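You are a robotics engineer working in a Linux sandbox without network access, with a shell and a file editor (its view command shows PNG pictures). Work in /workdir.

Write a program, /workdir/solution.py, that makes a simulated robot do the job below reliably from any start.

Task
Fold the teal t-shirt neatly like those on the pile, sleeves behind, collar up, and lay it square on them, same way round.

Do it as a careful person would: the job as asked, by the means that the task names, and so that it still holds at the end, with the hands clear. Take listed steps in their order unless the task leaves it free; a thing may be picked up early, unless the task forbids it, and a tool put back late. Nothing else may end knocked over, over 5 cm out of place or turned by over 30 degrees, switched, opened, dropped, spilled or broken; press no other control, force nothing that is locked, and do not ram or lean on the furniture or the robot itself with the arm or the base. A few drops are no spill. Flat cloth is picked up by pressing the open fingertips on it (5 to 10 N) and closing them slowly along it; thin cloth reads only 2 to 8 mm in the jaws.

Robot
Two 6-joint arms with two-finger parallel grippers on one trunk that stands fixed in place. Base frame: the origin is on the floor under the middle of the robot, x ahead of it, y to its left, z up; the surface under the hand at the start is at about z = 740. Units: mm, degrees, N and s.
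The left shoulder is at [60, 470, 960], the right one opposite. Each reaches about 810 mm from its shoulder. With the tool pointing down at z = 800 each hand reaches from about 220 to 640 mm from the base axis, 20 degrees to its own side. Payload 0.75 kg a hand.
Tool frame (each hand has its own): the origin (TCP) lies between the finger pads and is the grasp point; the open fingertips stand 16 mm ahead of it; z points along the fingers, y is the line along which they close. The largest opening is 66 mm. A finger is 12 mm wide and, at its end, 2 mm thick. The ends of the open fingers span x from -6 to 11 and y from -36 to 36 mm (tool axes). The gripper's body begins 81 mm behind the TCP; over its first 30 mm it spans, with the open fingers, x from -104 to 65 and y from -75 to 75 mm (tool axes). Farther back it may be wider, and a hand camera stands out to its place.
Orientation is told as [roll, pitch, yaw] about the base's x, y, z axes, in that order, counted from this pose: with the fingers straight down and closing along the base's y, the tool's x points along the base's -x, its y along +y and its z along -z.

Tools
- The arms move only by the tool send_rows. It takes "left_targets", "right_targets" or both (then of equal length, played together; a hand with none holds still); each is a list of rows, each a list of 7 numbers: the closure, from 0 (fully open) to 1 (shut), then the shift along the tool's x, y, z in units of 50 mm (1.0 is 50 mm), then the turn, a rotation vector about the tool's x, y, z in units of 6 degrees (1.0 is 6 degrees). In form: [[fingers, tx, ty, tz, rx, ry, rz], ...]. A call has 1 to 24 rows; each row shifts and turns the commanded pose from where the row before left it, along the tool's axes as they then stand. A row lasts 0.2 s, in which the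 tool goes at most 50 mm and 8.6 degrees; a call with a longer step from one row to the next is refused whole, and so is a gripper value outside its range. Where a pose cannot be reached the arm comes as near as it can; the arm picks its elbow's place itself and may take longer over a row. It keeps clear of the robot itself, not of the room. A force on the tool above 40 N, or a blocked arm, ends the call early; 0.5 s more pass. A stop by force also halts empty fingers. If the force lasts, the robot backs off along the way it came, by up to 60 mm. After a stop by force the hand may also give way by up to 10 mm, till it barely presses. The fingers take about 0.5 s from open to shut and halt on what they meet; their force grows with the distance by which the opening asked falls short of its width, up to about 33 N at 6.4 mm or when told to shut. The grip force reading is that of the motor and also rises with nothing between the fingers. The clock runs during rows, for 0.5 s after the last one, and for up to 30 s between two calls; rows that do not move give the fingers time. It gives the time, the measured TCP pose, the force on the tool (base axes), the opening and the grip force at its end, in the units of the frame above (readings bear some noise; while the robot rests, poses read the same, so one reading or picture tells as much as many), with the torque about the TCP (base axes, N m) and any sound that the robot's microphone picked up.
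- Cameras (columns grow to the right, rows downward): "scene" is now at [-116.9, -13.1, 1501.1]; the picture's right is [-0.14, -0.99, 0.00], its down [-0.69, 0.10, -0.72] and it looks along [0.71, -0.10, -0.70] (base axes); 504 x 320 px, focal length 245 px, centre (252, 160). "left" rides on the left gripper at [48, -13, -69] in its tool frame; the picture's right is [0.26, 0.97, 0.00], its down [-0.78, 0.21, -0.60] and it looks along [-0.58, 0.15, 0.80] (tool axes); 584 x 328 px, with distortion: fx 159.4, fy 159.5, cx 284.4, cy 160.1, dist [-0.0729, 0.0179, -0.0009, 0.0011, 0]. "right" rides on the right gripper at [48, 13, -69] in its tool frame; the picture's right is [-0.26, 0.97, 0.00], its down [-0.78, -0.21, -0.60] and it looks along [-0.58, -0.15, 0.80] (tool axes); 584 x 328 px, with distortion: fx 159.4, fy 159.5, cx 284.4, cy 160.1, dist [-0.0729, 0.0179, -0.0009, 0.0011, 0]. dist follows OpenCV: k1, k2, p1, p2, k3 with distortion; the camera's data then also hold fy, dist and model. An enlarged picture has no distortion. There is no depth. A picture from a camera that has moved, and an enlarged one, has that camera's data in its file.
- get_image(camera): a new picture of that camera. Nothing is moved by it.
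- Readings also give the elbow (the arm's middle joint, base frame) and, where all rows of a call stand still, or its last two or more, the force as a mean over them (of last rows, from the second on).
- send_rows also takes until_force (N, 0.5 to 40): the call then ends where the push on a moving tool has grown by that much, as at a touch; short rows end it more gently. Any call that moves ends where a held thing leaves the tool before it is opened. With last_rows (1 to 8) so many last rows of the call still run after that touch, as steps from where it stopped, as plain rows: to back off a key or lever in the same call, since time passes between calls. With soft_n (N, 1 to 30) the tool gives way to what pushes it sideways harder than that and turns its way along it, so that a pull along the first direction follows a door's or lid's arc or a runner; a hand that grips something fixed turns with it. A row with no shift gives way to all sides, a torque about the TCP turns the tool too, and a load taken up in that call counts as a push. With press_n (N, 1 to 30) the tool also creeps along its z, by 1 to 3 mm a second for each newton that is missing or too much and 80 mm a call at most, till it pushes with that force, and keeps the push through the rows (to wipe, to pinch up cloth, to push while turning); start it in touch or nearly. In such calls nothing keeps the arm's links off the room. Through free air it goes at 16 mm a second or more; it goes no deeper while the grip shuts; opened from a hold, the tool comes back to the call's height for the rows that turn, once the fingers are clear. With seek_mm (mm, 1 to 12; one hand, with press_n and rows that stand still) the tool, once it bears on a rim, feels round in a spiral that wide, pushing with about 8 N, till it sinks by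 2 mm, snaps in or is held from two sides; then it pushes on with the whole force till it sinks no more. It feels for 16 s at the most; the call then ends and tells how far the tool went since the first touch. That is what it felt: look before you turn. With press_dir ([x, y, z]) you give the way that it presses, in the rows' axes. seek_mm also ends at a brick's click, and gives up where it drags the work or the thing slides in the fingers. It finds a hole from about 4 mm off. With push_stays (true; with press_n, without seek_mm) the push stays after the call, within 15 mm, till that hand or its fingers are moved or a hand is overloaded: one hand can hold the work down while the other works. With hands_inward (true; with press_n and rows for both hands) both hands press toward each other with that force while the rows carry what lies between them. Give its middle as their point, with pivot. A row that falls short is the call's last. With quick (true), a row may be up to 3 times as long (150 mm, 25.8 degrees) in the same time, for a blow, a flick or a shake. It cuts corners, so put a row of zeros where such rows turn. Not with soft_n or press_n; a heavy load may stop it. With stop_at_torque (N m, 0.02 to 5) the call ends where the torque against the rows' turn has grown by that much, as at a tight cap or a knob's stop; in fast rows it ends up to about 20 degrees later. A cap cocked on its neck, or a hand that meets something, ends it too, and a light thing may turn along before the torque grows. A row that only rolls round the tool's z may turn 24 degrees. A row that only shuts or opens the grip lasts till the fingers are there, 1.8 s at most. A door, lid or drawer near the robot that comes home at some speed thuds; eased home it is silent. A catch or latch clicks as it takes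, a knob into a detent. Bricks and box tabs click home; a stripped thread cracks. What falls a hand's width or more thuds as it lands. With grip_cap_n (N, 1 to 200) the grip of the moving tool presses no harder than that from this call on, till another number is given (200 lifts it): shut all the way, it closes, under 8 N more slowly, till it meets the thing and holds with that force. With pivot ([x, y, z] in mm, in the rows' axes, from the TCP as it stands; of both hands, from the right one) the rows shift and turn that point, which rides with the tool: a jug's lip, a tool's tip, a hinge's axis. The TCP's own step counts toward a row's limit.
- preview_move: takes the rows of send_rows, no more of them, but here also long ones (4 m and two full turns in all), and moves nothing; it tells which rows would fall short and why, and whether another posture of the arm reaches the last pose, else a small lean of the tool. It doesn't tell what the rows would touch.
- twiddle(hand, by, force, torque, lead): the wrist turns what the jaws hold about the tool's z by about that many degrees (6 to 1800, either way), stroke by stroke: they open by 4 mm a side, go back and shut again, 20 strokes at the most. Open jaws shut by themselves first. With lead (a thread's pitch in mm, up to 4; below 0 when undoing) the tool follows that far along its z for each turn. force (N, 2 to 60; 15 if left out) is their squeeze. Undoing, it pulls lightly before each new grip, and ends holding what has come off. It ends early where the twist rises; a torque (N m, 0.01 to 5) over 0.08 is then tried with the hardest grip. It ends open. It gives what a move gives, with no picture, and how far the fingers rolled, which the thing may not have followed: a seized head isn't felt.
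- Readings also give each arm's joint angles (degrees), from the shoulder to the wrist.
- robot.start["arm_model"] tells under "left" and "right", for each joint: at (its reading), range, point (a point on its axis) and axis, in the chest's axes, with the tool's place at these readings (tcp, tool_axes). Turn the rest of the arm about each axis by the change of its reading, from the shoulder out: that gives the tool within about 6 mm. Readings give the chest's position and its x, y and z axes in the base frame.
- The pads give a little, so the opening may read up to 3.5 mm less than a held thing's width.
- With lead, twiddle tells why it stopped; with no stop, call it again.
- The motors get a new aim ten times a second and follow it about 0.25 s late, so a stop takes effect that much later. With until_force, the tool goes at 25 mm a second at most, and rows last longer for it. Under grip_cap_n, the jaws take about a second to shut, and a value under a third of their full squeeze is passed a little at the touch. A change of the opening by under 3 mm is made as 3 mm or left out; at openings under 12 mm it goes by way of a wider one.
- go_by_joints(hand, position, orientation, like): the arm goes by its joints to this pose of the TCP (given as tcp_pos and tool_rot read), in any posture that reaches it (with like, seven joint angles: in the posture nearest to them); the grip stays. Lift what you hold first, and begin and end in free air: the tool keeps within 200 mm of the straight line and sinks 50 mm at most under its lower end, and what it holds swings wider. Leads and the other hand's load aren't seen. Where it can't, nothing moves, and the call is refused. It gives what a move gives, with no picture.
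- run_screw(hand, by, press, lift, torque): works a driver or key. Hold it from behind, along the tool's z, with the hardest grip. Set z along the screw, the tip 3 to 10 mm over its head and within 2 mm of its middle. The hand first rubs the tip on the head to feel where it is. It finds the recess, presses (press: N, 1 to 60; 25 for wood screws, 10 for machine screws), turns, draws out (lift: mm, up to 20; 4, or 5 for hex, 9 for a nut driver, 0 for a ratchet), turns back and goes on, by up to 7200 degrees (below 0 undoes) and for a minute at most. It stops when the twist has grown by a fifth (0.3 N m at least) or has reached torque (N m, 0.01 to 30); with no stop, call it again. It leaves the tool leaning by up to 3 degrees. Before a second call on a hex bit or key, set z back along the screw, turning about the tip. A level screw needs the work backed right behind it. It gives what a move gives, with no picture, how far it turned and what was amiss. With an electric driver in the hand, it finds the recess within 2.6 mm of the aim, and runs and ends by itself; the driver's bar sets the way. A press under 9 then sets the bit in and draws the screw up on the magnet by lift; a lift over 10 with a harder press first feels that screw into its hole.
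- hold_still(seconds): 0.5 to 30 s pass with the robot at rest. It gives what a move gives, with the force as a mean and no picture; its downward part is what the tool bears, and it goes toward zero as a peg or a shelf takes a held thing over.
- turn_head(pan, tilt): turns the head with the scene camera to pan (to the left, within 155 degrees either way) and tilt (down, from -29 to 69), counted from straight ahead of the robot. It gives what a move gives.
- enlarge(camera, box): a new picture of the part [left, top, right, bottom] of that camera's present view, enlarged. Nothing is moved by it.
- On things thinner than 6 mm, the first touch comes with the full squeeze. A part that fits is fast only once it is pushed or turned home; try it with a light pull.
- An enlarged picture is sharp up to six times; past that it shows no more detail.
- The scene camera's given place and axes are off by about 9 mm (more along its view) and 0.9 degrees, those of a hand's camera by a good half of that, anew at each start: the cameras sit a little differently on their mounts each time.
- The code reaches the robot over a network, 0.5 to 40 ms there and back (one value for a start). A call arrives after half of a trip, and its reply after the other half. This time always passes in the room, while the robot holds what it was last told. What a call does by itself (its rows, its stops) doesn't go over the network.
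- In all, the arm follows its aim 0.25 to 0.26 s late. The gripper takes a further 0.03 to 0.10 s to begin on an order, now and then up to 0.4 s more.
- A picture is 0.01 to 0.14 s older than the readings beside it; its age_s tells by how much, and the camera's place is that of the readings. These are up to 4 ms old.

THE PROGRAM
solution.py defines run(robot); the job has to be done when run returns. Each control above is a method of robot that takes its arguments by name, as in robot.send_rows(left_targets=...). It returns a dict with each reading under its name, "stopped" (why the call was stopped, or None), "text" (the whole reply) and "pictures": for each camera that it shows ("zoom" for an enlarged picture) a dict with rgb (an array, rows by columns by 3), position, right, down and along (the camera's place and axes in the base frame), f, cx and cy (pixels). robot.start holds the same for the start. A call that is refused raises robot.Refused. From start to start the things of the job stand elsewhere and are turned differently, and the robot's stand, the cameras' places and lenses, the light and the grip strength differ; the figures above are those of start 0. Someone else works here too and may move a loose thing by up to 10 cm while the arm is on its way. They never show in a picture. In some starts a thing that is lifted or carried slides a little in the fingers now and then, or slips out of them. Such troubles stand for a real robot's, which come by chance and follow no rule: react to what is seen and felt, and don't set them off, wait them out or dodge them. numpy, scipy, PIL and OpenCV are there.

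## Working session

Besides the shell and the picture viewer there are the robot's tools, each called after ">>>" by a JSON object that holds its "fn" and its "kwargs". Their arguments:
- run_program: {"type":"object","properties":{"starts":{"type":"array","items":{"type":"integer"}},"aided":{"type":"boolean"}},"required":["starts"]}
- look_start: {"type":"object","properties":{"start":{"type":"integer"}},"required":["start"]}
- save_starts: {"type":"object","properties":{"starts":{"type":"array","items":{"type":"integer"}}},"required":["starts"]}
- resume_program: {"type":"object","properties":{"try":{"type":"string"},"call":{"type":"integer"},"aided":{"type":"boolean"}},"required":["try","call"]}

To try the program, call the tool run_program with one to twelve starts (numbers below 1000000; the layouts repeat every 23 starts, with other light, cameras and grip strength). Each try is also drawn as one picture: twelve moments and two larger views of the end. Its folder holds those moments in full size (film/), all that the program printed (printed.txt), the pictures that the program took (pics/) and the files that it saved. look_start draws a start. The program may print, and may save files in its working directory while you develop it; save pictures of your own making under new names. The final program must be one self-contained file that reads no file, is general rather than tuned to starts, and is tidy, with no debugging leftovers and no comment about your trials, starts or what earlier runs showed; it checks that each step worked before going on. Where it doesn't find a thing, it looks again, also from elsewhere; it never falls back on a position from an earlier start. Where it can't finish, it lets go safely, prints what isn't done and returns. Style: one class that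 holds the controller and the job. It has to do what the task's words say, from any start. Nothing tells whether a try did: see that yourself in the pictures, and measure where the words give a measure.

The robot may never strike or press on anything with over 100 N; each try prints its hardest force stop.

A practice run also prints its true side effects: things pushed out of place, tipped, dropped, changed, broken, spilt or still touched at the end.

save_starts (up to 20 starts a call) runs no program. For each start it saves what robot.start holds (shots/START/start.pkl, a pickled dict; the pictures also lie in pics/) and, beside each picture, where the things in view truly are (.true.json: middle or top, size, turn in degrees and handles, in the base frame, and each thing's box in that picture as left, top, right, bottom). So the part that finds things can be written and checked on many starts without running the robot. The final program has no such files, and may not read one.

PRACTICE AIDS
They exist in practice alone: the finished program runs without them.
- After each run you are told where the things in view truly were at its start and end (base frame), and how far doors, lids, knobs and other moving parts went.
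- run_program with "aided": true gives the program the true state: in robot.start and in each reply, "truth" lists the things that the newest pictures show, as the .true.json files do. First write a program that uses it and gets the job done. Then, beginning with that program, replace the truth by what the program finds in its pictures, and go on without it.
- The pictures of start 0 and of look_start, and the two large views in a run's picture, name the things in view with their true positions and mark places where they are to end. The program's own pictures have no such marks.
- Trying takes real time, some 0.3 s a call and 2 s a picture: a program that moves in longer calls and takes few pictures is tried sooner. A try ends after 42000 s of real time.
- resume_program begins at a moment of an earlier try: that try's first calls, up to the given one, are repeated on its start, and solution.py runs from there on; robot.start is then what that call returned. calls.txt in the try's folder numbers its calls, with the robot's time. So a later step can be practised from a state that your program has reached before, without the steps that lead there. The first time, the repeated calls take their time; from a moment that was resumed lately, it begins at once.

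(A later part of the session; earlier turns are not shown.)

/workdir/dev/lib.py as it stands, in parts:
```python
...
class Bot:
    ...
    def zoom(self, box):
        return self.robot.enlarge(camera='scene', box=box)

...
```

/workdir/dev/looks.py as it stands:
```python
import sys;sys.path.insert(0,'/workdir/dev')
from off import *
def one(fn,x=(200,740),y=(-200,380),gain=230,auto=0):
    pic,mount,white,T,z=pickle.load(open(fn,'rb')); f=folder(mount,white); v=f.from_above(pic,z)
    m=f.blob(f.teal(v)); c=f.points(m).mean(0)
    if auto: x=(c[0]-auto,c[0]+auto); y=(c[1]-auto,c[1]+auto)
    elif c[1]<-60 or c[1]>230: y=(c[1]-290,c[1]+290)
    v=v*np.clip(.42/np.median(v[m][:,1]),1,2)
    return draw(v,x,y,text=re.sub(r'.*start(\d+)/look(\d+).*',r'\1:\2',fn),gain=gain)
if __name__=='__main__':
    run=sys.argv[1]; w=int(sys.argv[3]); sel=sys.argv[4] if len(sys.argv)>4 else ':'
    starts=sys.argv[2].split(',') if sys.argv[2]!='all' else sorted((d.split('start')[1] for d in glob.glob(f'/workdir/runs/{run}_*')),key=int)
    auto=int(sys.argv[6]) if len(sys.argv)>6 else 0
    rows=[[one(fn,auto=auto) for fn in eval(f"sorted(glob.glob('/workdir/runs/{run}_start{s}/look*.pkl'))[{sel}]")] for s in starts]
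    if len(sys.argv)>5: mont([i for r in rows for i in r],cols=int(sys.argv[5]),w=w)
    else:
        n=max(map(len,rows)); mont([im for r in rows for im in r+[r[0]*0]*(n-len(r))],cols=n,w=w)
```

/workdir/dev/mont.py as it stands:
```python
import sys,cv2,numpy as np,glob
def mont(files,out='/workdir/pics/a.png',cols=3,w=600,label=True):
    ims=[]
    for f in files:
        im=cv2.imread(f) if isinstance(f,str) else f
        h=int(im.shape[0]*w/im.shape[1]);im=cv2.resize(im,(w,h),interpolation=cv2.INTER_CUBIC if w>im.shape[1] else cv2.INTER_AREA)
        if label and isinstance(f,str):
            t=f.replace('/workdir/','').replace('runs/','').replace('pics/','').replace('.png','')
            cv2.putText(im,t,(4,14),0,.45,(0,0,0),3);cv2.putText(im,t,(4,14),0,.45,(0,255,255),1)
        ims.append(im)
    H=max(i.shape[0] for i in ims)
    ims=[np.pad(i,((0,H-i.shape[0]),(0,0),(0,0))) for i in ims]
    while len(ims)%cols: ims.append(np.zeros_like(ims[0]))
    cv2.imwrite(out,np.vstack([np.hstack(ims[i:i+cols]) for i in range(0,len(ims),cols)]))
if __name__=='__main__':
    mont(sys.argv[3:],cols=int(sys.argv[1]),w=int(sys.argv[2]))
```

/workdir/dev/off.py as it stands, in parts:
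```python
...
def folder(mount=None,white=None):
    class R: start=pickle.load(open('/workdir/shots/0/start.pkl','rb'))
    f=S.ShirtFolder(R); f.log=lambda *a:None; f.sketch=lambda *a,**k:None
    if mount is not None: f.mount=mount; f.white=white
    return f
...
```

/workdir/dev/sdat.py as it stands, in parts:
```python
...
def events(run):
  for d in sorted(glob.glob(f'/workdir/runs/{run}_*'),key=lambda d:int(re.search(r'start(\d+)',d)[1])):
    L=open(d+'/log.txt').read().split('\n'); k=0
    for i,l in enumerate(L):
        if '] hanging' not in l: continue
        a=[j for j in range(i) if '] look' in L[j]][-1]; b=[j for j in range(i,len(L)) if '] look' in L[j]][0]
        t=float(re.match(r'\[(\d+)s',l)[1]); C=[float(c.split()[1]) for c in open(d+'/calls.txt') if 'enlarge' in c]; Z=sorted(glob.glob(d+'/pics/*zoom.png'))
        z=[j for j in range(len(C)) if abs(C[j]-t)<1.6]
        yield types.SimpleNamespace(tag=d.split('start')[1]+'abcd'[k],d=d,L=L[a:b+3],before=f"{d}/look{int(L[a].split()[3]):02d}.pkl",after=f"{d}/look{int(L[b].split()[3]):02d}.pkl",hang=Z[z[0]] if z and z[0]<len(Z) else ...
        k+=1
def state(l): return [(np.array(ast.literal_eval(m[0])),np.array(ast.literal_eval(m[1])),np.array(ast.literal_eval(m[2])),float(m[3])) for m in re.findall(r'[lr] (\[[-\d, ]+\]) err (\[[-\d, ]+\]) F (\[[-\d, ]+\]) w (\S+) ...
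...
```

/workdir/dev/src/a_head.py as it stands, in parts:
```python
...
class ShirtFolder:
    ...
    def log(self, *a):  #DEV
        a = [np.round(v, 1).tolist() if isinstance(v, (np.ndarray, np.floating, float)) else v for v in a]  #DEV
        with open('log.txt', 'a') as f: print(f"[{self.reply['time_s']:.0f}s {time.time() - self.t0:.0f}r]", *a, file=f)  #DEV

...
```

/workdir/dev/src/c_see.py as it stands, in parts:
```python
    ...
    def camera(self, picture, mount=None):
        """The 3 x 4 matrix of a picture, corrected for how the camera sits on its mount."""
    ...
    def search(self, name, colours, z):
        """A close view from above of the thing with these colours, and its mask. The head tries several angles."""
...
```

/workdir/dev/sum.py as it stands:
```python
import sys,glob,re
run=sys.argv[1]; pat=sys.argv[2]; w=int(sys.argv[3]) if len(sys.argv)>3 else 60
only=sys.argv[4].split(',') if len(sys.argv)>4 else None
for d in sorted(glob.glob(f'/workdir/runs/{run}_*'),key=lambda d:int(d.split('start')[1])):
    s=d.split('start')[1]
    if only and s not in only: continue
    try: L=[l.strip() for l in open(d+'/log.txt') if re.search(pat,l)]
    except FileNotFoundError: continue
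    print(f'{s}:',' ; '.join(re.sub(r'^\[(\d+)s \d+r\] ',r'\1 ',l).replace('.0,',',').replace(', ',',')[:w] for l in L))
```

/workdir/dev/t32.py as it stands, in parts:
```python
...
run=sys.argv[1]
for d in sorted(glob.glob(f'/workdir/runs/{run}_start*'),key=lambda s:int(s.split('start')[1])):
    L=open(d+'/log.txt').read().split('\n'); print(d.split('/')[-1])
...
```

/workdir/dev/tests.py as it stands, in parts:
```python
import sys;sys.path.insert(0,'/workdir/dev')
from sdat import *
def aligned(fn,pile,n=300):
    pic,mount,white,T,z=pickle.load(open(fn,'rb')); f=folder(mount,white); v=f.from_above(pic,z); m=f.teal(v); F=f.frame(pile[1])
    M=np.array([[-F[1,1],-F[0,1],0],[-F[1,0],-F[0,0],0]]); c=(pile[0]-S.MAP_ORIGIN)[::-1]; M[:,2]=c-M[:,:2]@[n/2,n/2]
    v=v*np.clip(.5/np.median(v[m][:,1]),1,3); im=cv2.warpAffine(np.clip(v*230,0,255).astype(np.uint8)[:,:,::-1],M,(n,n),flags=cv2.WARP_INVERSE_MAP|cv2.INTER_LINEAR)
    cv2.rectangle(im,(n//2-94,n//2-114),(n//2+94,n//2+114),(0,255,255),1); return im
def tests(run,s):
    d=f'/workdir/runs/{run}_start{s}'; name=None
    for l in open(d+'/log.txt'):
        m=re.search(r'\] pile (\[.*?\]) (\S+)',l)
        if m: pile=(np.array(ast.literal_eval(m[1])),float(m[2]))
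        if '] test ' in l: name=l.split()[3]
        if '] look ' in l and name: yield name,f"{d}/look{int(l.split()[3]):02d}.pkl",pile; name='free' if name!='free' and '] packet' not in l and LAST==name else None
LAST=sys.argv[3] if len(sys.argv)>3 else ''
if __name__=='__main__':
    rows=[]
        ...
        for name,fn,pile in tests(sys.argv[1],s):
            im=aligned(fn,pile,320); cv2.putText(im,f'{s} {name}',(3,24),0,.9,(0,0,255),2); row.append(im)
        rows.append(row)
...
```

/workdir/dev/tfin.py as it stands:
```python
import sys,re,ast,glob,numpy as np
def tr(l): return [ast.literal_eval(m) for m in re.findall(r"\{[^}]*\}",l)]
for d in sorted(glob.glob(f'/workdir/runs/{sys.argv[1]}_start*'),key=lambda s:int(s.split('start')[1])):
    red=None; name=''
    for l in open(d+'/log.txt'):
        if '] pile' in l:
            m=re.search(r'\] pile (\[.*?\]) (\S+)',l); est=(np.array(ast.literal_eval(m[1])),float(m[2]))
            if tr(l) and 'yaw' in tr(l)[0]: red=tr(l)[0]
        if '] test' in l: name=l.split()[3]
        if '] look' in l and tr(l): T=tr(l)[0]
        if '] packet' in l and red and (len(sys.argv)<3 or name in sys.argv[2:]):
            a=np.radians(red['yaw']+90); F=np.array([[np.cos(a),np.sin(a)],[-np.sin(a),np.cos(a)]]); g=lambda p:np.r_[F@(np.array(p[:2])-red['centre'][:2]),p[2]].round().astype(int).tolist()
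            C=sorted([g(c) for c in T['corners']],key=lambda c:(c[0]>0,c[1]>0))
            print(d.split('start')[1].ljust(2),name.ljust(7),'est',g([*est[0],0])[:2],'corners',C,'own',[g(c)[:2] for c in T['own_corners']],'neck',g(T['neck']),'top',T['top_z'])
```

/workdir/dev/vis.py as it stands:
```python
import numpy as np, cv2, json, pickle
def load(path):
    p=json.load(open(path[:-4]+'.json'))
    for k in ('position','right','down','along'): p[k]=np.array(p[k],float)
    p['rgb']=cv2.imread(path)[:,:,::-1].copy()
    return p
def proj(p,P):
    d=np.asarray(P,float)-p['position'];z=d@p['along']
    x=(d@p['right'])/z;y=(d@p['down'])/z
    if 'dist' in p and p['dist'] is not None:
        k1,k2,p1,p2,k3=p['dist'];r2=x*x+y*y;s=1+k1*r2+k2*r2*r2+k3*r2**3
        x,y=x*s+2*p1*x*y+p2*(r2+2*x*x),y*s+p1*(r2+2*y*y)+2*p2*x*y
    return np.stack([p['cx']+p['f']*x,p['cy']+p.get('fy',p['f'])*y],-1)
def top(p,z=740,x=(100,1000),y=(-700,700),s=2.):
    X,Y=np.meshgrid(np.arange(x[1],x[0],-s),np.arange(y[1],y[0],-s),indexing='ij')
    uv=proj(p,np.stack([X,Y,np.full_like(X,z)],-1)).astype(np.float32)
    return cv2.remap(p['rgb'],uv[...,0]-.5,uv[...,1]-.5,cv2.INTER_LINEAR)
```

```bash
cd /workdir; cp -r dev/src dev/src_033; cat > dev/lays.py <<'E'
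import sys;sys.path.insert(0,'/workdir/dev')
from tests import *
def lays(run,s):
    d=f'/workdir/runs/{run}_start{s}'; L=open(d+'/log.txt').read().split('\n')
    for i,l in enumerate(L):
        m=re.search(r'\] pile (\[.*?\]) (\S+)',l)
        if m: pile=(np.array(ast.literal_eval(m[1])),float(m[2]))
        if '] packet' in l and ('] inhold' in L[i+1] or '] faults' in L[i+1]):
            yield ('held' if 'inhold' in L[i+1] else 'free'),f"{d}/look{int(L[i-1].split()[3]):02d}.pkl",pile
def starts(run): return sorted(int(d.split('start')[1]) for d in glob.glob(f'/workdir/runs/{run}_start*'))
if __name__=='__main__':
    ims=[]
    for s in (sys.argv[2].split(',') if len(sys.argv)>2 and sys.argv[2]!='all' else starts(sys.argv[1])):
        for name,fn,pile in lays(sys.argv[1],s):
            if len(sys.argv)>3 and name!=sys.argv[3]: continue
            im=aligned(fn,pile,320); cv2.putText(im,f'{s} {name}',(3,24),0,.9,(0,0,255),2); ims.append(im)
    n=4 if len(ims)<=12 else 7; mont(ims,cols=n,w=min(400,1900//n))
E
python3 dev/lays.py 033; python3 dev/sum.py 033 'mount|test|inhold|faults' 200
```

```text
0: 11 mount [0,0.4,0.2,-2,0.3,-1.1] res [-0.7,0.5,1,-0.4,0.4,-0.5,-0.2,-0.4,0.4,-0.1,-1.6,0.9] ; 143 test lay [0.8,0.0] ; 157 inhold [[-24.2,10.0],[6.8,-2.1]] 16.799999237060547 ; 157 test lay [7.7,-3.1] ; 170 inhold [[-20.9,8.8],[10.4,-4.4]] 20.5 ; 170 test lay [11.9,-4.9] ; 183 inhold [[-10,8.4],[11.2,-7.2]] 18.100000381469727 ; 196 faults [247.8,182.3] edges [[-10.3,7.5],[10.4,2.0]] fill 82.7 out 23.9 wr 17.299999237060547 print 4581 [-16,7.1] ['it is not square','a part sticks out']
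1: 11 mount [0.6,-1.3,-0.7,3.4,2.1,0.3] res [-0.1,-0.1,-0.3,0.7,0.3,-0.2,0.3,0.3,0.1,-0.2,0.5,0.2] ; 137 test lay [1.4,0.0] ; 153 inhold [[10,8.2],[14.6,-5.1]] 14.5 ; 163 faults [236.6,189.5] edges [[9.5,6.7],[13.7,11.7]] fill 85.2 out 6.3 wr 15.800000190734863 print 4410 [-29.6,4.1] []
3: 11 mount [0.7,0.1,0.4,-0.1,2.3,2.5] res [-0.7,0.2,0.4,0.6,-0.5,-0.2,0.5,1.1,0.3,-1.2] ; 141 test lay [0.2,0.0] ; 157 inhold [[1.4,5.4],[-1.5,-8.6]] 14.399999618530273 ; 171 faults [231.3,182.0] edges [[7.3,5.0],[1.5,6.7]] fill 88.1 out 11.6 wr 14.800000190734863 print 4440 [-21.6,-2.8] []
4: 11 mount [0.8,-0.9,0,3.1,2.9,0.7] res [-0.5,0.5,-0.1,0.7,0.5,-0.1,-0.2,-0.7,1.3,0.1,-0.2,0.3] ; 138 test lay [1.3,0.0] ; 159 inhold [[21.9,3.6],[33.5,-1.6]] 18.200000762939453 ; 159 test lay [-14.7,-0.8] ; 179 inhold [[2.7,-5.1],[16.6,-5.2]] 17.600000381469727 ; 187 faults [228.3,198.3] edges [[1.1,-11.5],[1.7,4.0]] fill 86.6 out 3.2 wr 15.300000190734863 print 3826 [-25.3,12.4] []
5: 11 mount [-0.5,-0.2,-0,0.2,-1.7,-4.1] res [1,0.2,0.5,-0.1,-1.3,0.1,0.7,0.1,-4.2,-0.7,1.9,0.0] ; 148 test lay [0.6,0.0] ; 165 inhold [[-24.7,-2.5],[2.9,1.2]] 17.100000381469727 ; 165 test lay [9.3,0.5] ; 180 inhold [[-8.4,-2.5],[8.7,-2.7]] 18.0 ; 188 faults [238.3,195.5] edges [[-7.8,-3.4],[5.5,1.1]] fill 83.6 out 20.2 wr 18.799999237060547 print 4260 [-18.9,6.4] ['a part sticks out']
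6: 11 mount [0.3,0,-0.6,-0.2,0.8,13.4] res [3.8,-0.4,-2.1,0.4,-0.6,-0.8,0.2,0.3,-0.4,0.5,0.1,0.2] ; 143 test lay [1.2,0.0] ; 159 inhold [[0.6,-4.3],[6.4,-7.7]] 17.5 ; 168 faults [230.3,201.2] edges [[0.8,-4.8],[3.3,7.5]] fill 86.3 out 8.2 wr 16.700000762939453 print 4458 [-22.3,6.0] []
8: 11 mount [-0.2,0.4,-0.3,-3.2,-0.8,0.7] res [2.3,0.6,0.4,12.5,-0.2,-1.8,-0.1,-3.3,-4.3,2.4,0.1,-2.1] ; 143 test lay [0.5,0.0] ; 162 inhold [[-21.4,-7.2],[7,-0.2]] 20.700000762939453 ; 162 test lay [6.3,3.0] ; 178 inhold [[-24.4,-8.7],[0.6,-0.4]] 19.799999237060547 ; 178 test lay [15.8,6.6] ; 196 inhold [[-10.7,-4.4],[23.6,0.8]] 25.100000381469727 ; 208 faults [244.8,198.7] edges [[-12.1,-5.5],[3.5,4.4]] fill 80.4 out 28.4 wr 23.0 print 4045 [3.9,19.5] ['it is not square','a part sticks out','it is wrinkled','its front is not in the middle on top
9: 11 mount [0.6,0.3,-0.1,-2.2,2,4.2] res [-0.3,-0.3,0.7,0.2,1.2,0.4,-1.4,-0.2,1.8,0.1,-3.5,0.4] ; 169 test lay [0.1,0.0] ; 185 inhold [[-6.6,14.3],[10.6,1.2]] 31.700000762939453 ; 185 test lay [-1.5,-6.2] ; 197 inhold [[-8.6,9.9],[-1.8,-6.7]] 29.700000762939453 ; 197 test lay [2.7,-7.4] ; 210 inhold [[-3.7,4.2],[-1.5,-7.8]] 26.299999237060547 ; 218 faults [230.9,186.3] edges [[-3.7,3.1],[-2.7,1.2]] fill 85.7 out 20.5 wr 22.5 print 4208 [-20.5,-3.9] ['a part sticks out']
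10: 11 mount [0.6,-0.4,-0.7,0.2,2.2,13.1] res [2.2,0,1,-0.5,-1.3,-0.2,0.1,-0.6,-1.6,2.1]
13: 11 mount [0.9,-0,-0.6,1.2,2.8,-2.8] res [-1.4,12,-1.5,0.5,3,-2.3,-1,-0.3,2.1,-0.5] ; 151 test lay [0.8,0.0] ; 168 inhold [[1.3,-8.0],[1.4,4.5]] 17.5 ; 181 faults [215.5,203.7] edges [[1.3,-8.7],[-12,8.7]] fill 89.8 out 3.8 wr 18.299999237060547 print 3906 [-25.9,1.3] []
15: 11 mount [0.6,-0.4,-0.3,1.7,1.6,6.2] res [0.5,1,0.4,-0,0.7,-0.1,-3.2,18.3,1.2,-1.2,-0.1,-3.2] ; 141 test lay [0.8,0.0] ; 156 inhold [[1.7,13.3],[5.4,-1.9]] 21.799999237060547 ; 170 faults [224,183.6] edges [[5.5,10.5],[0.3,5.3]] fill 91.3 out 1.8 wr 20.100000381469727 print 4681 [-26,0.6] []
16: 11 mount [0.2,0.8,0.4,-1.9,0.9,6.1] res [-0.8,-0.4,0.8,-0.2,-1,-0.4,1.7,1.2,-1,0.1] ; 143 test lay [0.5,0.0] ; 160 inhold [[4.3,5.8],[6.3,-3.9]] 18.399999618530273 ; 174 faults [230.3,188.4] edges [[4.2,3.4],[10.9,7.4]] fill 91.0 out 2.1 wr 16.0 print 4268 [-31.2,4.9] []
```

View /workdir/pics/a.png

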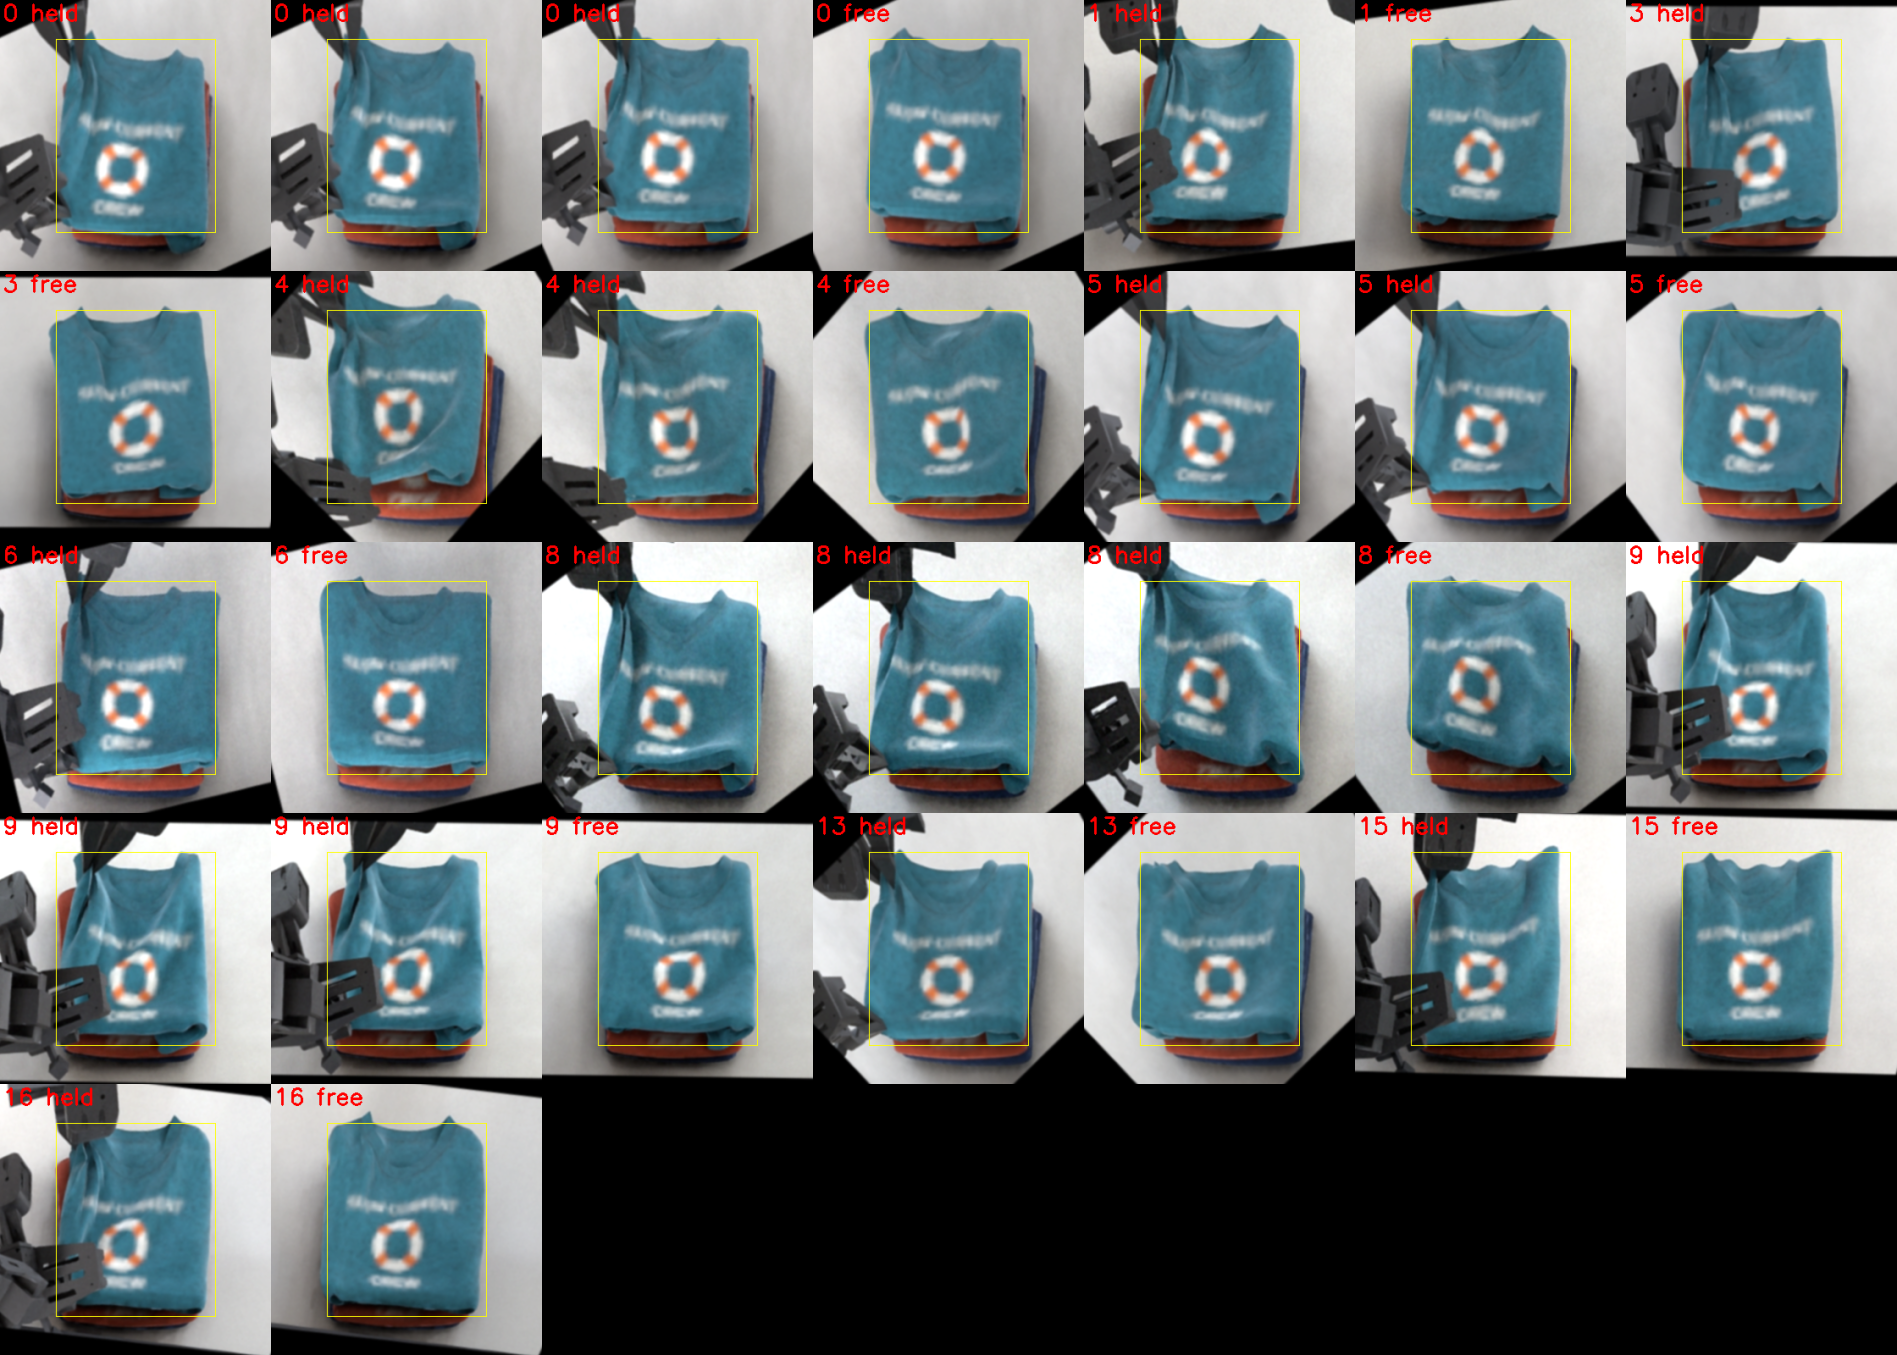

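```bash
cd /workdir && cat dev/hang.py | head -30; python3 dev/sdat.py 033; python3 dev/tfin.py 033 | awk '{k=$1; a[k]=$0} END{for(k in a) print a[k]}' | sort -n | cut -c1-220; python3 dev/bias.py 033 | cut -c1-170
```

```text
import sys,glob,re;sys.path.insert(0,'/workdir/dev')
from mont import mont
run=sys.argv[1]; fs=[]
for s in sys.argv[2].split(','):
    d=f'/workdir/runs/{run}_start{s}'
    T=[float(re.match(r'\[(\d+)s',l)[1]) for l in open(d+'/log.txt') if sys.argv[3] in l]
    L=[float(l.split()[1]) for l in open(d+'/calls.txt') if 'enlarge' in l]
    Z=sorted(glob.glob(d+'/pics/*zoom.png'))
    for t in T: fs.append(Z[min(range(len(L)),key=lambda i:abs(L[i]-t))])
mont(fs,cols=int(sys.argv[4]),w=int(sys.argv[5]))
0a v 76 gap -2 -12 [-6, 14] [7, 14, 15, 13, 18] w 6.7 7.1 > 6.3 6.1 dz [-18, 8, -14, 0, -6] [380.0, -210.5] -24.4
1a v 79 gap -1 -8 [-7, 12] [9, 11, 9, 13, 13] w 6.5 7.1 > 4.3 6.5 dz [-12, -7, -2, -8, 4] [344.5, -192.6] -8.4
3a v 80 gap -7 -15 [-9, 13] [9, 8, 9, 4, 11] w 7.0 6.4 > 6.2 4.2 dz [-6, -9, 6, -13, 0] [390.7, -153.1] 0.6
4a v 78 gap -5 -11 [-9, 14] [7, 11, 12, 12, 9] w 6.2 7.1 > 5.3 6.2 dz [-14, -2, -2, -4, 9] [513.3, -230.0] -48.7
5a v 78 gap -3 -15 [-12, 14] [1, 10, 16, 15, 17] w 6.3 6.3 > 3.6 4.2 dz [-13, 8, -13, -12, -3] [428.2, -234.2] -38.3
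6a v 78 gap -2 -13 [-9, 16] [8, 14, 13, 14, 17] w 7.0 6.2 > 5.5 5.1 dz [-13, -9, 8, -9, -4] [444.9, -172.4] -14.3
8a v 80 gap 1 -9 [-10, 15] [1, 11, 16, 16, 18] w 3.9 7.6 > 3.6 4.5 dz [-18, 13, -5, -16, -8] [497.0, -222.3] -37.5
9a v 80 gap -4 -11 [-5, 10] [9, 13, 12, 14, 20] w 6.6 4.5 > 4.2 4.2 dz [-13, -1, 7, -21, 1] [388.7, -147.5] 0.6
13a v 79 gap -1 -10 [-4, 14] [7, 13, 15, 15, 15] w 6.9 7.6 > 4.6 6.2 dz [-11, 1, 0, -20, 10] [491.5, -211.5] -45.0
15a v 82 gap -4 -12 [-4, 14] [14, 14, 13, 12, 17] w 6.1 7.5 > 5.2 6.4 dz [-12, -3, 5, -21, 5] [377.8, -142.1] 1.1
16a v 80 gap -3 -6 [-1, 11] [11, 9, 9, 9, 10] w 7.1 6.9 > 6.2 4.2 dz [-16, -2, 1, -12, 5] [332.3, -157.1] 7.2
0  lay     est [-2, 2] corners [[-87, -91, 797], [-41, -256, 804], [102, -17, 784], [161, -178, 792]] own [[121, -55], [85, -109], [18, -83], [83, -167]] neck [135, -92, 785] top 816.0
1  lay     est [-1, -1] corners [[-98, -155, 797], [-87, 28, 811], [109, -168, 789], [106, 11, 801]] own [[86, -82], [99, -117], [26, -38], [24, -119]] neck [119, -85, 782] top 819.0
3  lay     est [-3, 0] corners [[-103, -77, 801], [-33, -230, 796], [160, -140, 796], [79, 19, 781]] own [[104, -16], [90, -79], [24, -52], [58, -142]] neck [124, -59, 784] top 821.0
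4  lay     est [-4, -4] corners [[-102, -109, 795], [-9, -241, 799], [168, -146, 792], [63, 16, 780]] own [[91, -18], [104, -89], [47, -65], [75, -132]] neck [122, -49, 784] top 820.0
5  lay     est [-6, -1] corners [[-58, -180, 803], [78, -34, 780], [55, -311, 796], [200, -129, 794]] own [[110, -76], [118, -126], [31, -147], [121, -158]] neck [153, -97, 788] top 821.0
6  lay     est [-3, 0] corners [[-67, -194, 802], [91, -66, 790], [29, -341, 809], [204, -231, 791]] own [[128, -101], [153, -182], [67, -167], [129, -206]] neck [154, -135, 781] top 817.0
8  lay     est [-9, -2] corners [[-66, -143, 808], [87, -24, 789], [19, -316, 789], [185, -172, 782]] own [[131, -96], [84, -157], [20, -160], [122, -166]] neck [150, -100, 781] top 822.0
9  lay     est [-2, 1] corners [[-93, -21, 804], [-93, -195, 812], [109, -5, 770], [115, -186, 795]] own [[116, -42], [77, -105], [6, -48], [32, -142]] neck [114, -106, 786] top 824.0
13 lay     est [-9, 2] corners [[-95, -109, 805], [-4, -264, 793], [179, -161, 797], [72, 5, 785]] own [[96, -20], [126, -112], [48, -87], [68, -143]] neck [130, -73, 786] top 819.0
15 lay     est [-7, 5] corners [[-100, -97, 807], [-18, -249, 802], [75, -3, 801], [171, -153, 797]] own [[105, -46], [110, -107], [49, -68], [64, -165]] neck [127, -68, 783] top 812.0
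16 lay     est [-2, 0] corners [[-116, -154, 803], [-28, -306, 796], [51, -48, 810], [153, -195, 792]] own [[81, -79], [85, -154], [7, -138], [67, -185]] neck [117, -115, 784] top 814.0
033 0a  cam neck    4 hem    1 fitend -291 | read-aim [0, 0] z [742, 742] | read from neck [-202, -196] | hem over neck   -9  -10 end -78  [0.0, 0.4, 0.2, -2.0, 0.3, -1.1
033 1a  cam neck    2 hem   -6 fitend -293 | read-aim [0, 1] z [742, 744] | read from neck [-214, -189] | hem over neck  -22  -29 end -86  [0.6, -1.3, -0.7, 3.4, 2.1, 0.3
033 3a  cam neck    0 hem   -9 fitend -290 | read-aim [0, 2] z [743, 742] | read from neck [-205, -199] | hem over neck   -8  -19 end -85  [0.7, 0.1, 0.4, -0.1, 2.3, 2.5]
033 4a  cam neck    6 hem   -2 fitend -287 | read-aim [1, 2] z [744, 741] | read from neck [-198, -193] | hem over neck   -7  -46 end -82  [0.8, -0.9, 0.0, 3.1, 2.9, 0.7]
033 5a  cam neck    4 hem   -8 fitend -297 | read-aim [0, 0] z [741, 742] | read from neck [-205, -195] | hem over neck  -11  -30 end -83  [-0.5, -0.2, -0.0, 0.2, -1.7, -
033 6a  cam neck    2 hem   -5 fitend -293 | read-aim [0, 3] z [743, 741] | read from neck [-204, -196] | hem over neck  -12  -23 end -84  [0.3, 0.0, -0.6, -0.2, 0.8, 13.
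033 8a  cam neck   -1 hem   -8 fitend -295 | read-aim [0, 2] z [743, 741] | read from neck [-209, -199] | hem over neck  -18  -30 end -86  [-0.2, 0.4, -0.3, -3.2, -0.8, 0
033 9a  cam neck    1 hem    2 fitend -289 | read-aim [1, 1] z [742, 740] | read from neck [-198, -204] | hem over neck   -2  -17 end -84  [0.6, 0.3, -0.1, -2.2, 2.0, 4.2
033 13a cam neck   -0 hem    1 fitend -286 | read-aim [0, 1] z [742, 741] | read from neck [-204, -201] | hem over neck   -7  -38 end -84  [0.9, -0.0, -0.6, 1.2, 2.8, -2.
033 15a cam neck   -0 hem   -7 fitend -295 | read-aim [0, 1] z [742, 742] | read from neck [-201, -205] | hem over neck  -15  -33 end -92  [0.6, -0.4, -0.3, 1.7, 1.6, 6.2
033 16a cam neck    0 hem   -3 fitend -289 | read-aim [0, 0] z [742, 743] | read from neck [-204, -201] | hem over neck  -19  -37 end -85  [0.2, 0.8, 0.4, -1.9, 0.9, 6.1]
```

```bash
cd /workdir && python3 dev/hang.py 033 0,1,3,4,5,6,8,9,13,15,16 hanging 4 470; grep -A22 'test lay' runs/033_start0/log.txt | grep carried | cut -c1-200
```

```text
[148s 1706r] carried | l [410, 53, 1066] err [4, 0, -18] F [4, -3, 0] w 6.5 g 14 | r [553, -17, 1084] err [-10, 2, -17] F [-5, -4, -3] w 6.3 g 11
[150s 1745r] carried | l [350, -59, 926] err [-2, 7, -14] F [-1, 3, 0] w 6.5 g 14 | r [498, -134, 918] err [-11, 4, -21] F [5, 4, 0] w 6.3 g 11
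[152s 1776r] carried | l [311, -151, 926] err [0, 6, -14] F [-2, 4, 0] w 6.5 g 14 | r [459, -228, 940] err [-8, 0, -8] F [-6, -2, -1] w 6.1 g 11
[154s 1830r] carried | l [257, -275, 923] err [2, 3, -14] F [1, 2, 0] w 6.3 g 14 | r [404, -349, 923] err [-8, 0, -7] F [2, 2, 0] w 6.1 g 11
[157s 1891r] carried | l [330, -101, 796] err [-3, 5, -22] F [2, -5, -2] w 6.3 g 14 | r [480, -182, 802] err [-11, -5, -9] F [-6, -4, 0] w 6.1 g 11
[161s 1954r] carried | l [414, 46, 1079] err [4, -1, -20] F [4, -4, 0] w 6.3 g 13 | r [559, -24, 1070] err [-9, 1, -16] F [-5, -2, -2] w 6.1 g 11
[164s 2003r] carried | l [356, -65, 928] err [-1, 7, -14] F [-1, 2, 0] w 6.3 g 13 | r [504, -140, 917] err [-10, 3, -21] F [5, 3, 0] w 5.0 g 33
[165s 2033r] carried | l [315, -155, 926] err [0, 7, -15] F [-2, 4, 0] w 6.3 g 13 | r [464, -232, 939] err [-8, 2, -9] F [-2, -1, 0] w 4.8 g 33
[168s 2086r] carried | l [265, -279, 917] err [4, 5, -20] F [-2, 5, 0] w 6.3 g 13 | r [410, -355, 921] err [-8, 0, -9] F [2, 3, -1] w 4.8 g 33
[170s 2140r] carried | l [336, -106, 800] err [-3, 6, -24] F [3, -5, -2] w 6.3 g 13 | r [484, -186, 801] err [-11, -3, -12] F [3, 1, 0] w 4.8 g 33
[174s 2193r] carried | l [420, 44, 1081] err [6, 0, -20] F [5, -3, 1] w 6.3 g 13 | r [562, -30, 1070] err [-9, -2, -19] F [-5, -3, -2] w 4.6 g 33
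[176s 2224r] carried | l [359, -69, 929] err [-1, 6, -13] F [-1, 3, 0] w 6.3 g 13 | r [507, -144, 919] err [-10, 3, -22] F [3, 2, 0] w 4.4 g 33
[178s 2249r] carried | l [320, -160, 925] err [1, 6, -15] F [-3, 5, 0] w 6.3 g 13 | r [467, -238, 941] err [-8, -1, -8] F [-5, -3, -1] w 4.4 g 33
[180s 2289r] carried | l [263, -282, 918] err [0, 5, -19] F [-2, 5, 1] w 6.3 g 13 | r [413, -356, 927] err [-7, 2, -3] F [0, 0, 0] w 4.2 g 33
[183s 2331r] carried | l [339, -109, 799] err [-3, 6, -23] F [2, -4, -1] w 6.3 g 13 | r [488, -190, 796] err [-10, -3, -11] F [2, 1, 4] w 4.4 g 33
```

View /workdir/pics/a.png

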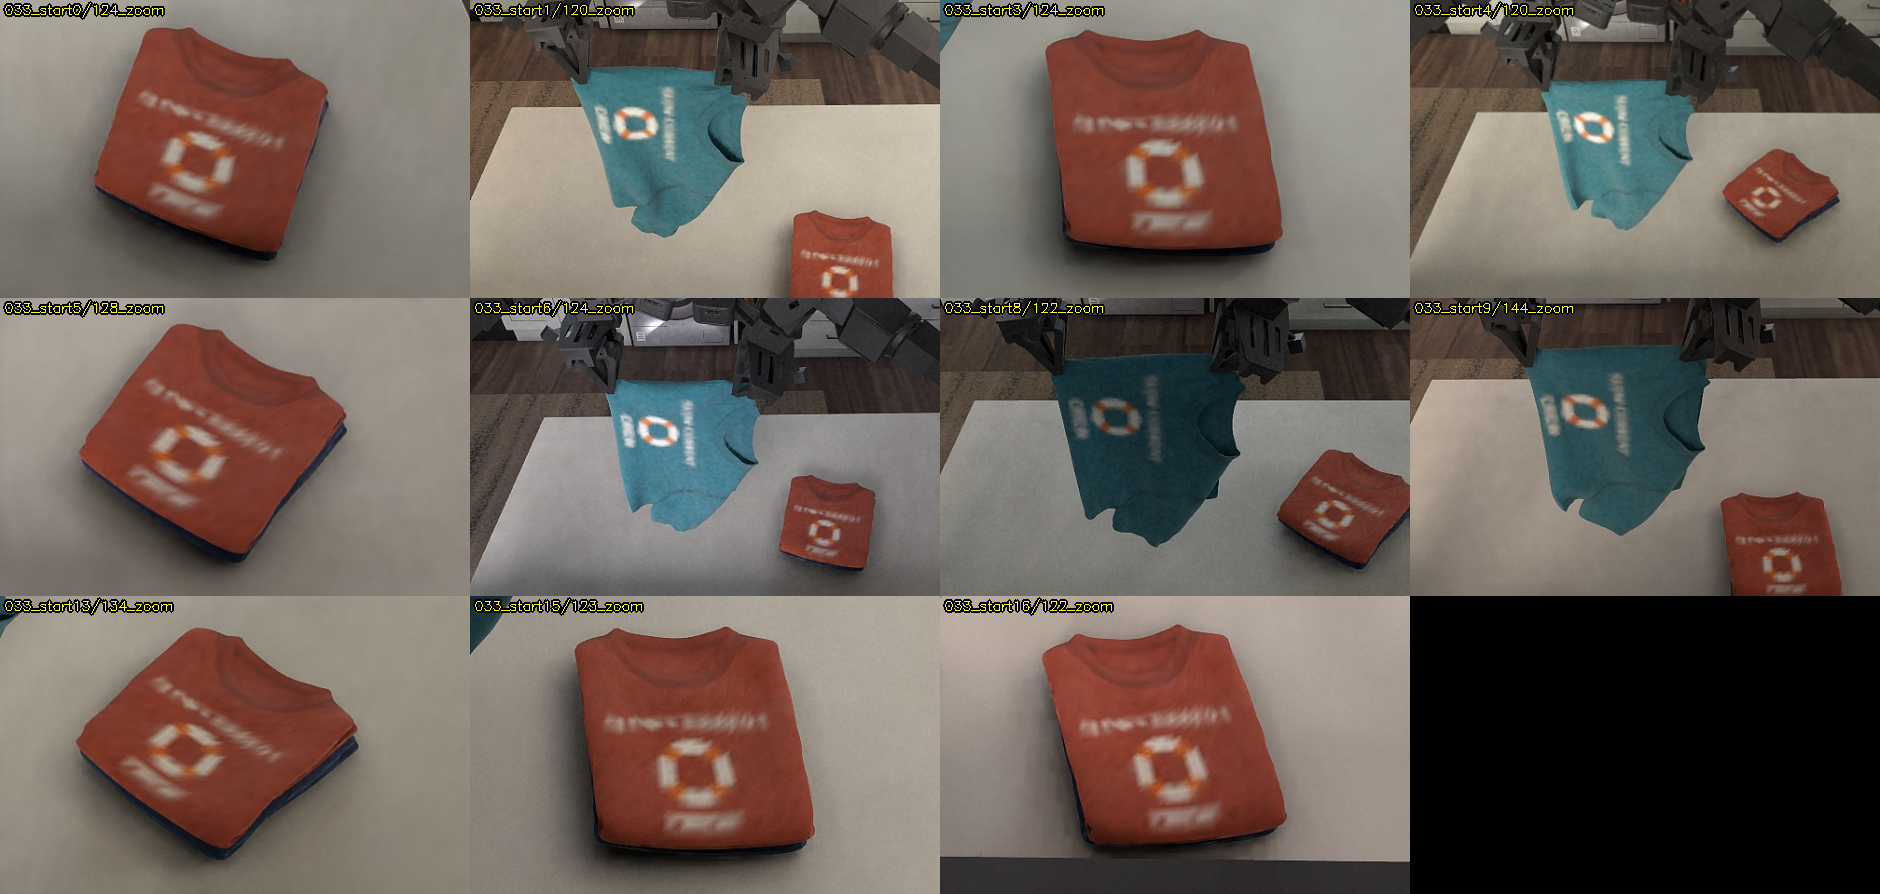

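```bash
cd /workdir && cat > dev/hrect.py <<'E'
import sys;sys.path.insert(0,'/workdir/dev')
from sdat import *
from vis import load
ims=[]
for run in sys.argv[1:]:
  for e in events(run):
    i=[k for k,l in enumerate(e.L) if '] hanging' in l][0]; C=state([l for l in e.L[:i] if '] carried' in l][-1]); Lh,Rh=C[0][0],C[1][0]
    pic0,mount,white,T,z=pickle.load(open(e.before,'rb')); f=folder(mount,white)
    t=float(re.match(r'\[(\d+)s',e.L[i])[1]); calls=[c.split() for c in open(e.d+'/calls.txt')]; Z=sorted(glob.glob(e.d+'/pics/*zoom.png'))
    cand=[z for z in Z if abs(int(os.path.basename(z)[:3]))>0]
    best=None
    for z_ in Z:
        p=load(z_)
        if p['rgb'].shape[0]==p['rgb'].shape[1] or abs(p['rgb'].shape[0]/p['rgb'].shape[1]-1)<.02: best=best or p
    E=[j for j,c in enumerate([c for c in calls if 'enlarge' in c]) if abs(float(c[1])-t)<1.6]
    best=load(Z[E[0]]) if len(Z)==len([c for c in calls if 'enlarge' in c]) else None
    if best is None: print('no',e.tag,len(Z)); continue
    x=(Lh[0]+Rh[0])/2; n=400
    H=f.camera(best)@np.array([[0,0,x],[-1,0,280],[0,-1,1150],[0,0,1]])
    im=cv2.warpPerspective(best['rgb'],H,(n,n),flags=cv2.WARP_INVERSE_MAP|cv2.INTER_LINEAR); g=np.clip(110/np.median(im[100:200,150:250,1]),1,3)
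    im=np.clip(im*g,0,255).astype(np.uint8)[:,:,::-1].copy()
    for h in (Lh,Rh): cv2.circle(im,(int(280-h[1]),int(1150-h[2])),4,(0,0,255),-1); cv2.line(im,(int(280-h[1]),int(1150-h[2])),(int(280-h[1]),n),(0,255,255),1)
    cv2.putText(im,run+' '+e.tag,(3,390),0,.8,(0,0,255),2); ims.append(im)
mont(ims,cols=4,w=440)
E
python3 dev/hrect.py 033
```

```text
(no output)
```

View /workdir/pics/a.png

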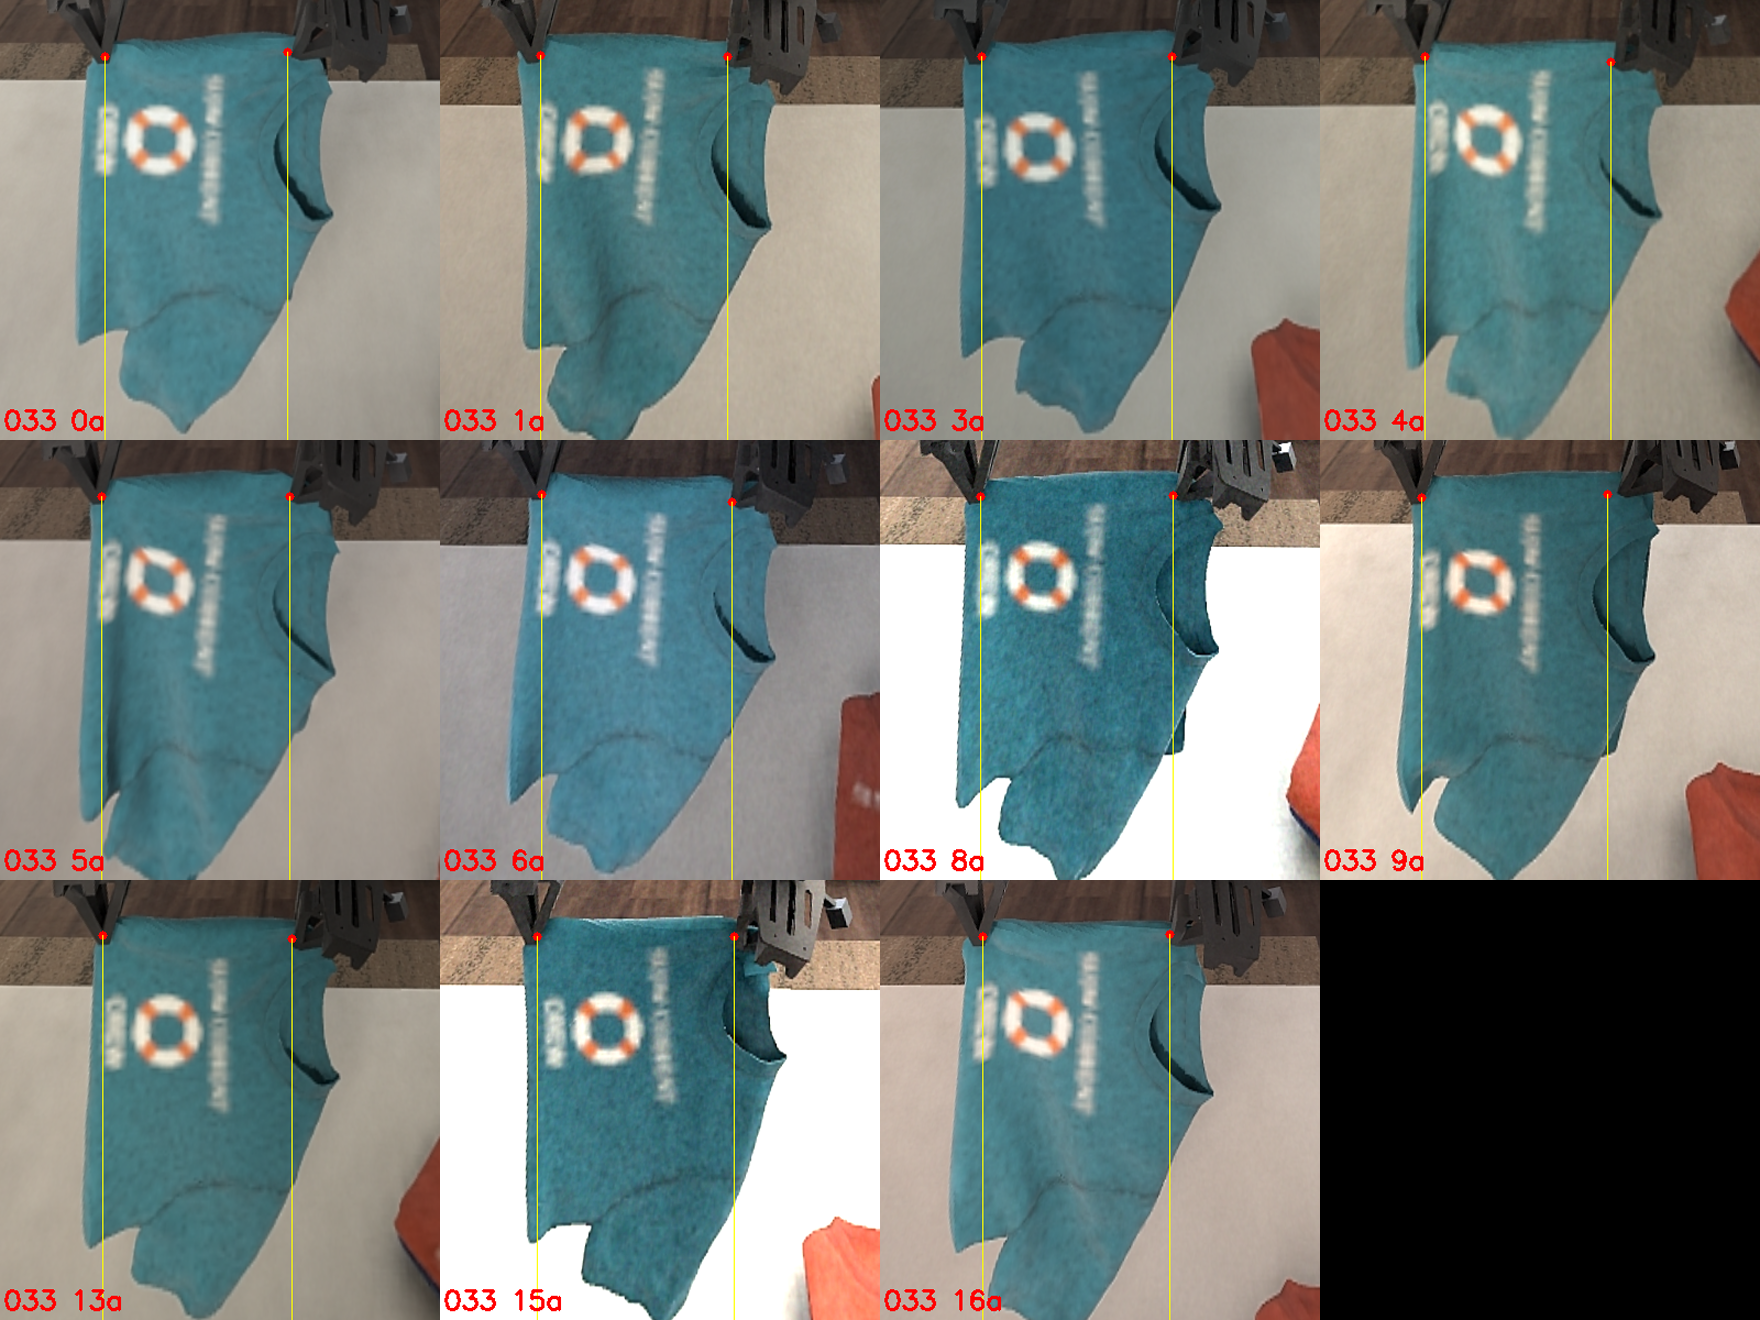

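```bash
cd /workdir && python3 - <<'E'
import sys;sys.path.insert(0,'dev')
from mont import mont
mont([f'runs/031_start{s}/lay_deep{k}.jpg' for s in (0,5,8,13,1) for k in (1,2,3,4)],cols=4,w=430)
E
```

```text
(no output)
```

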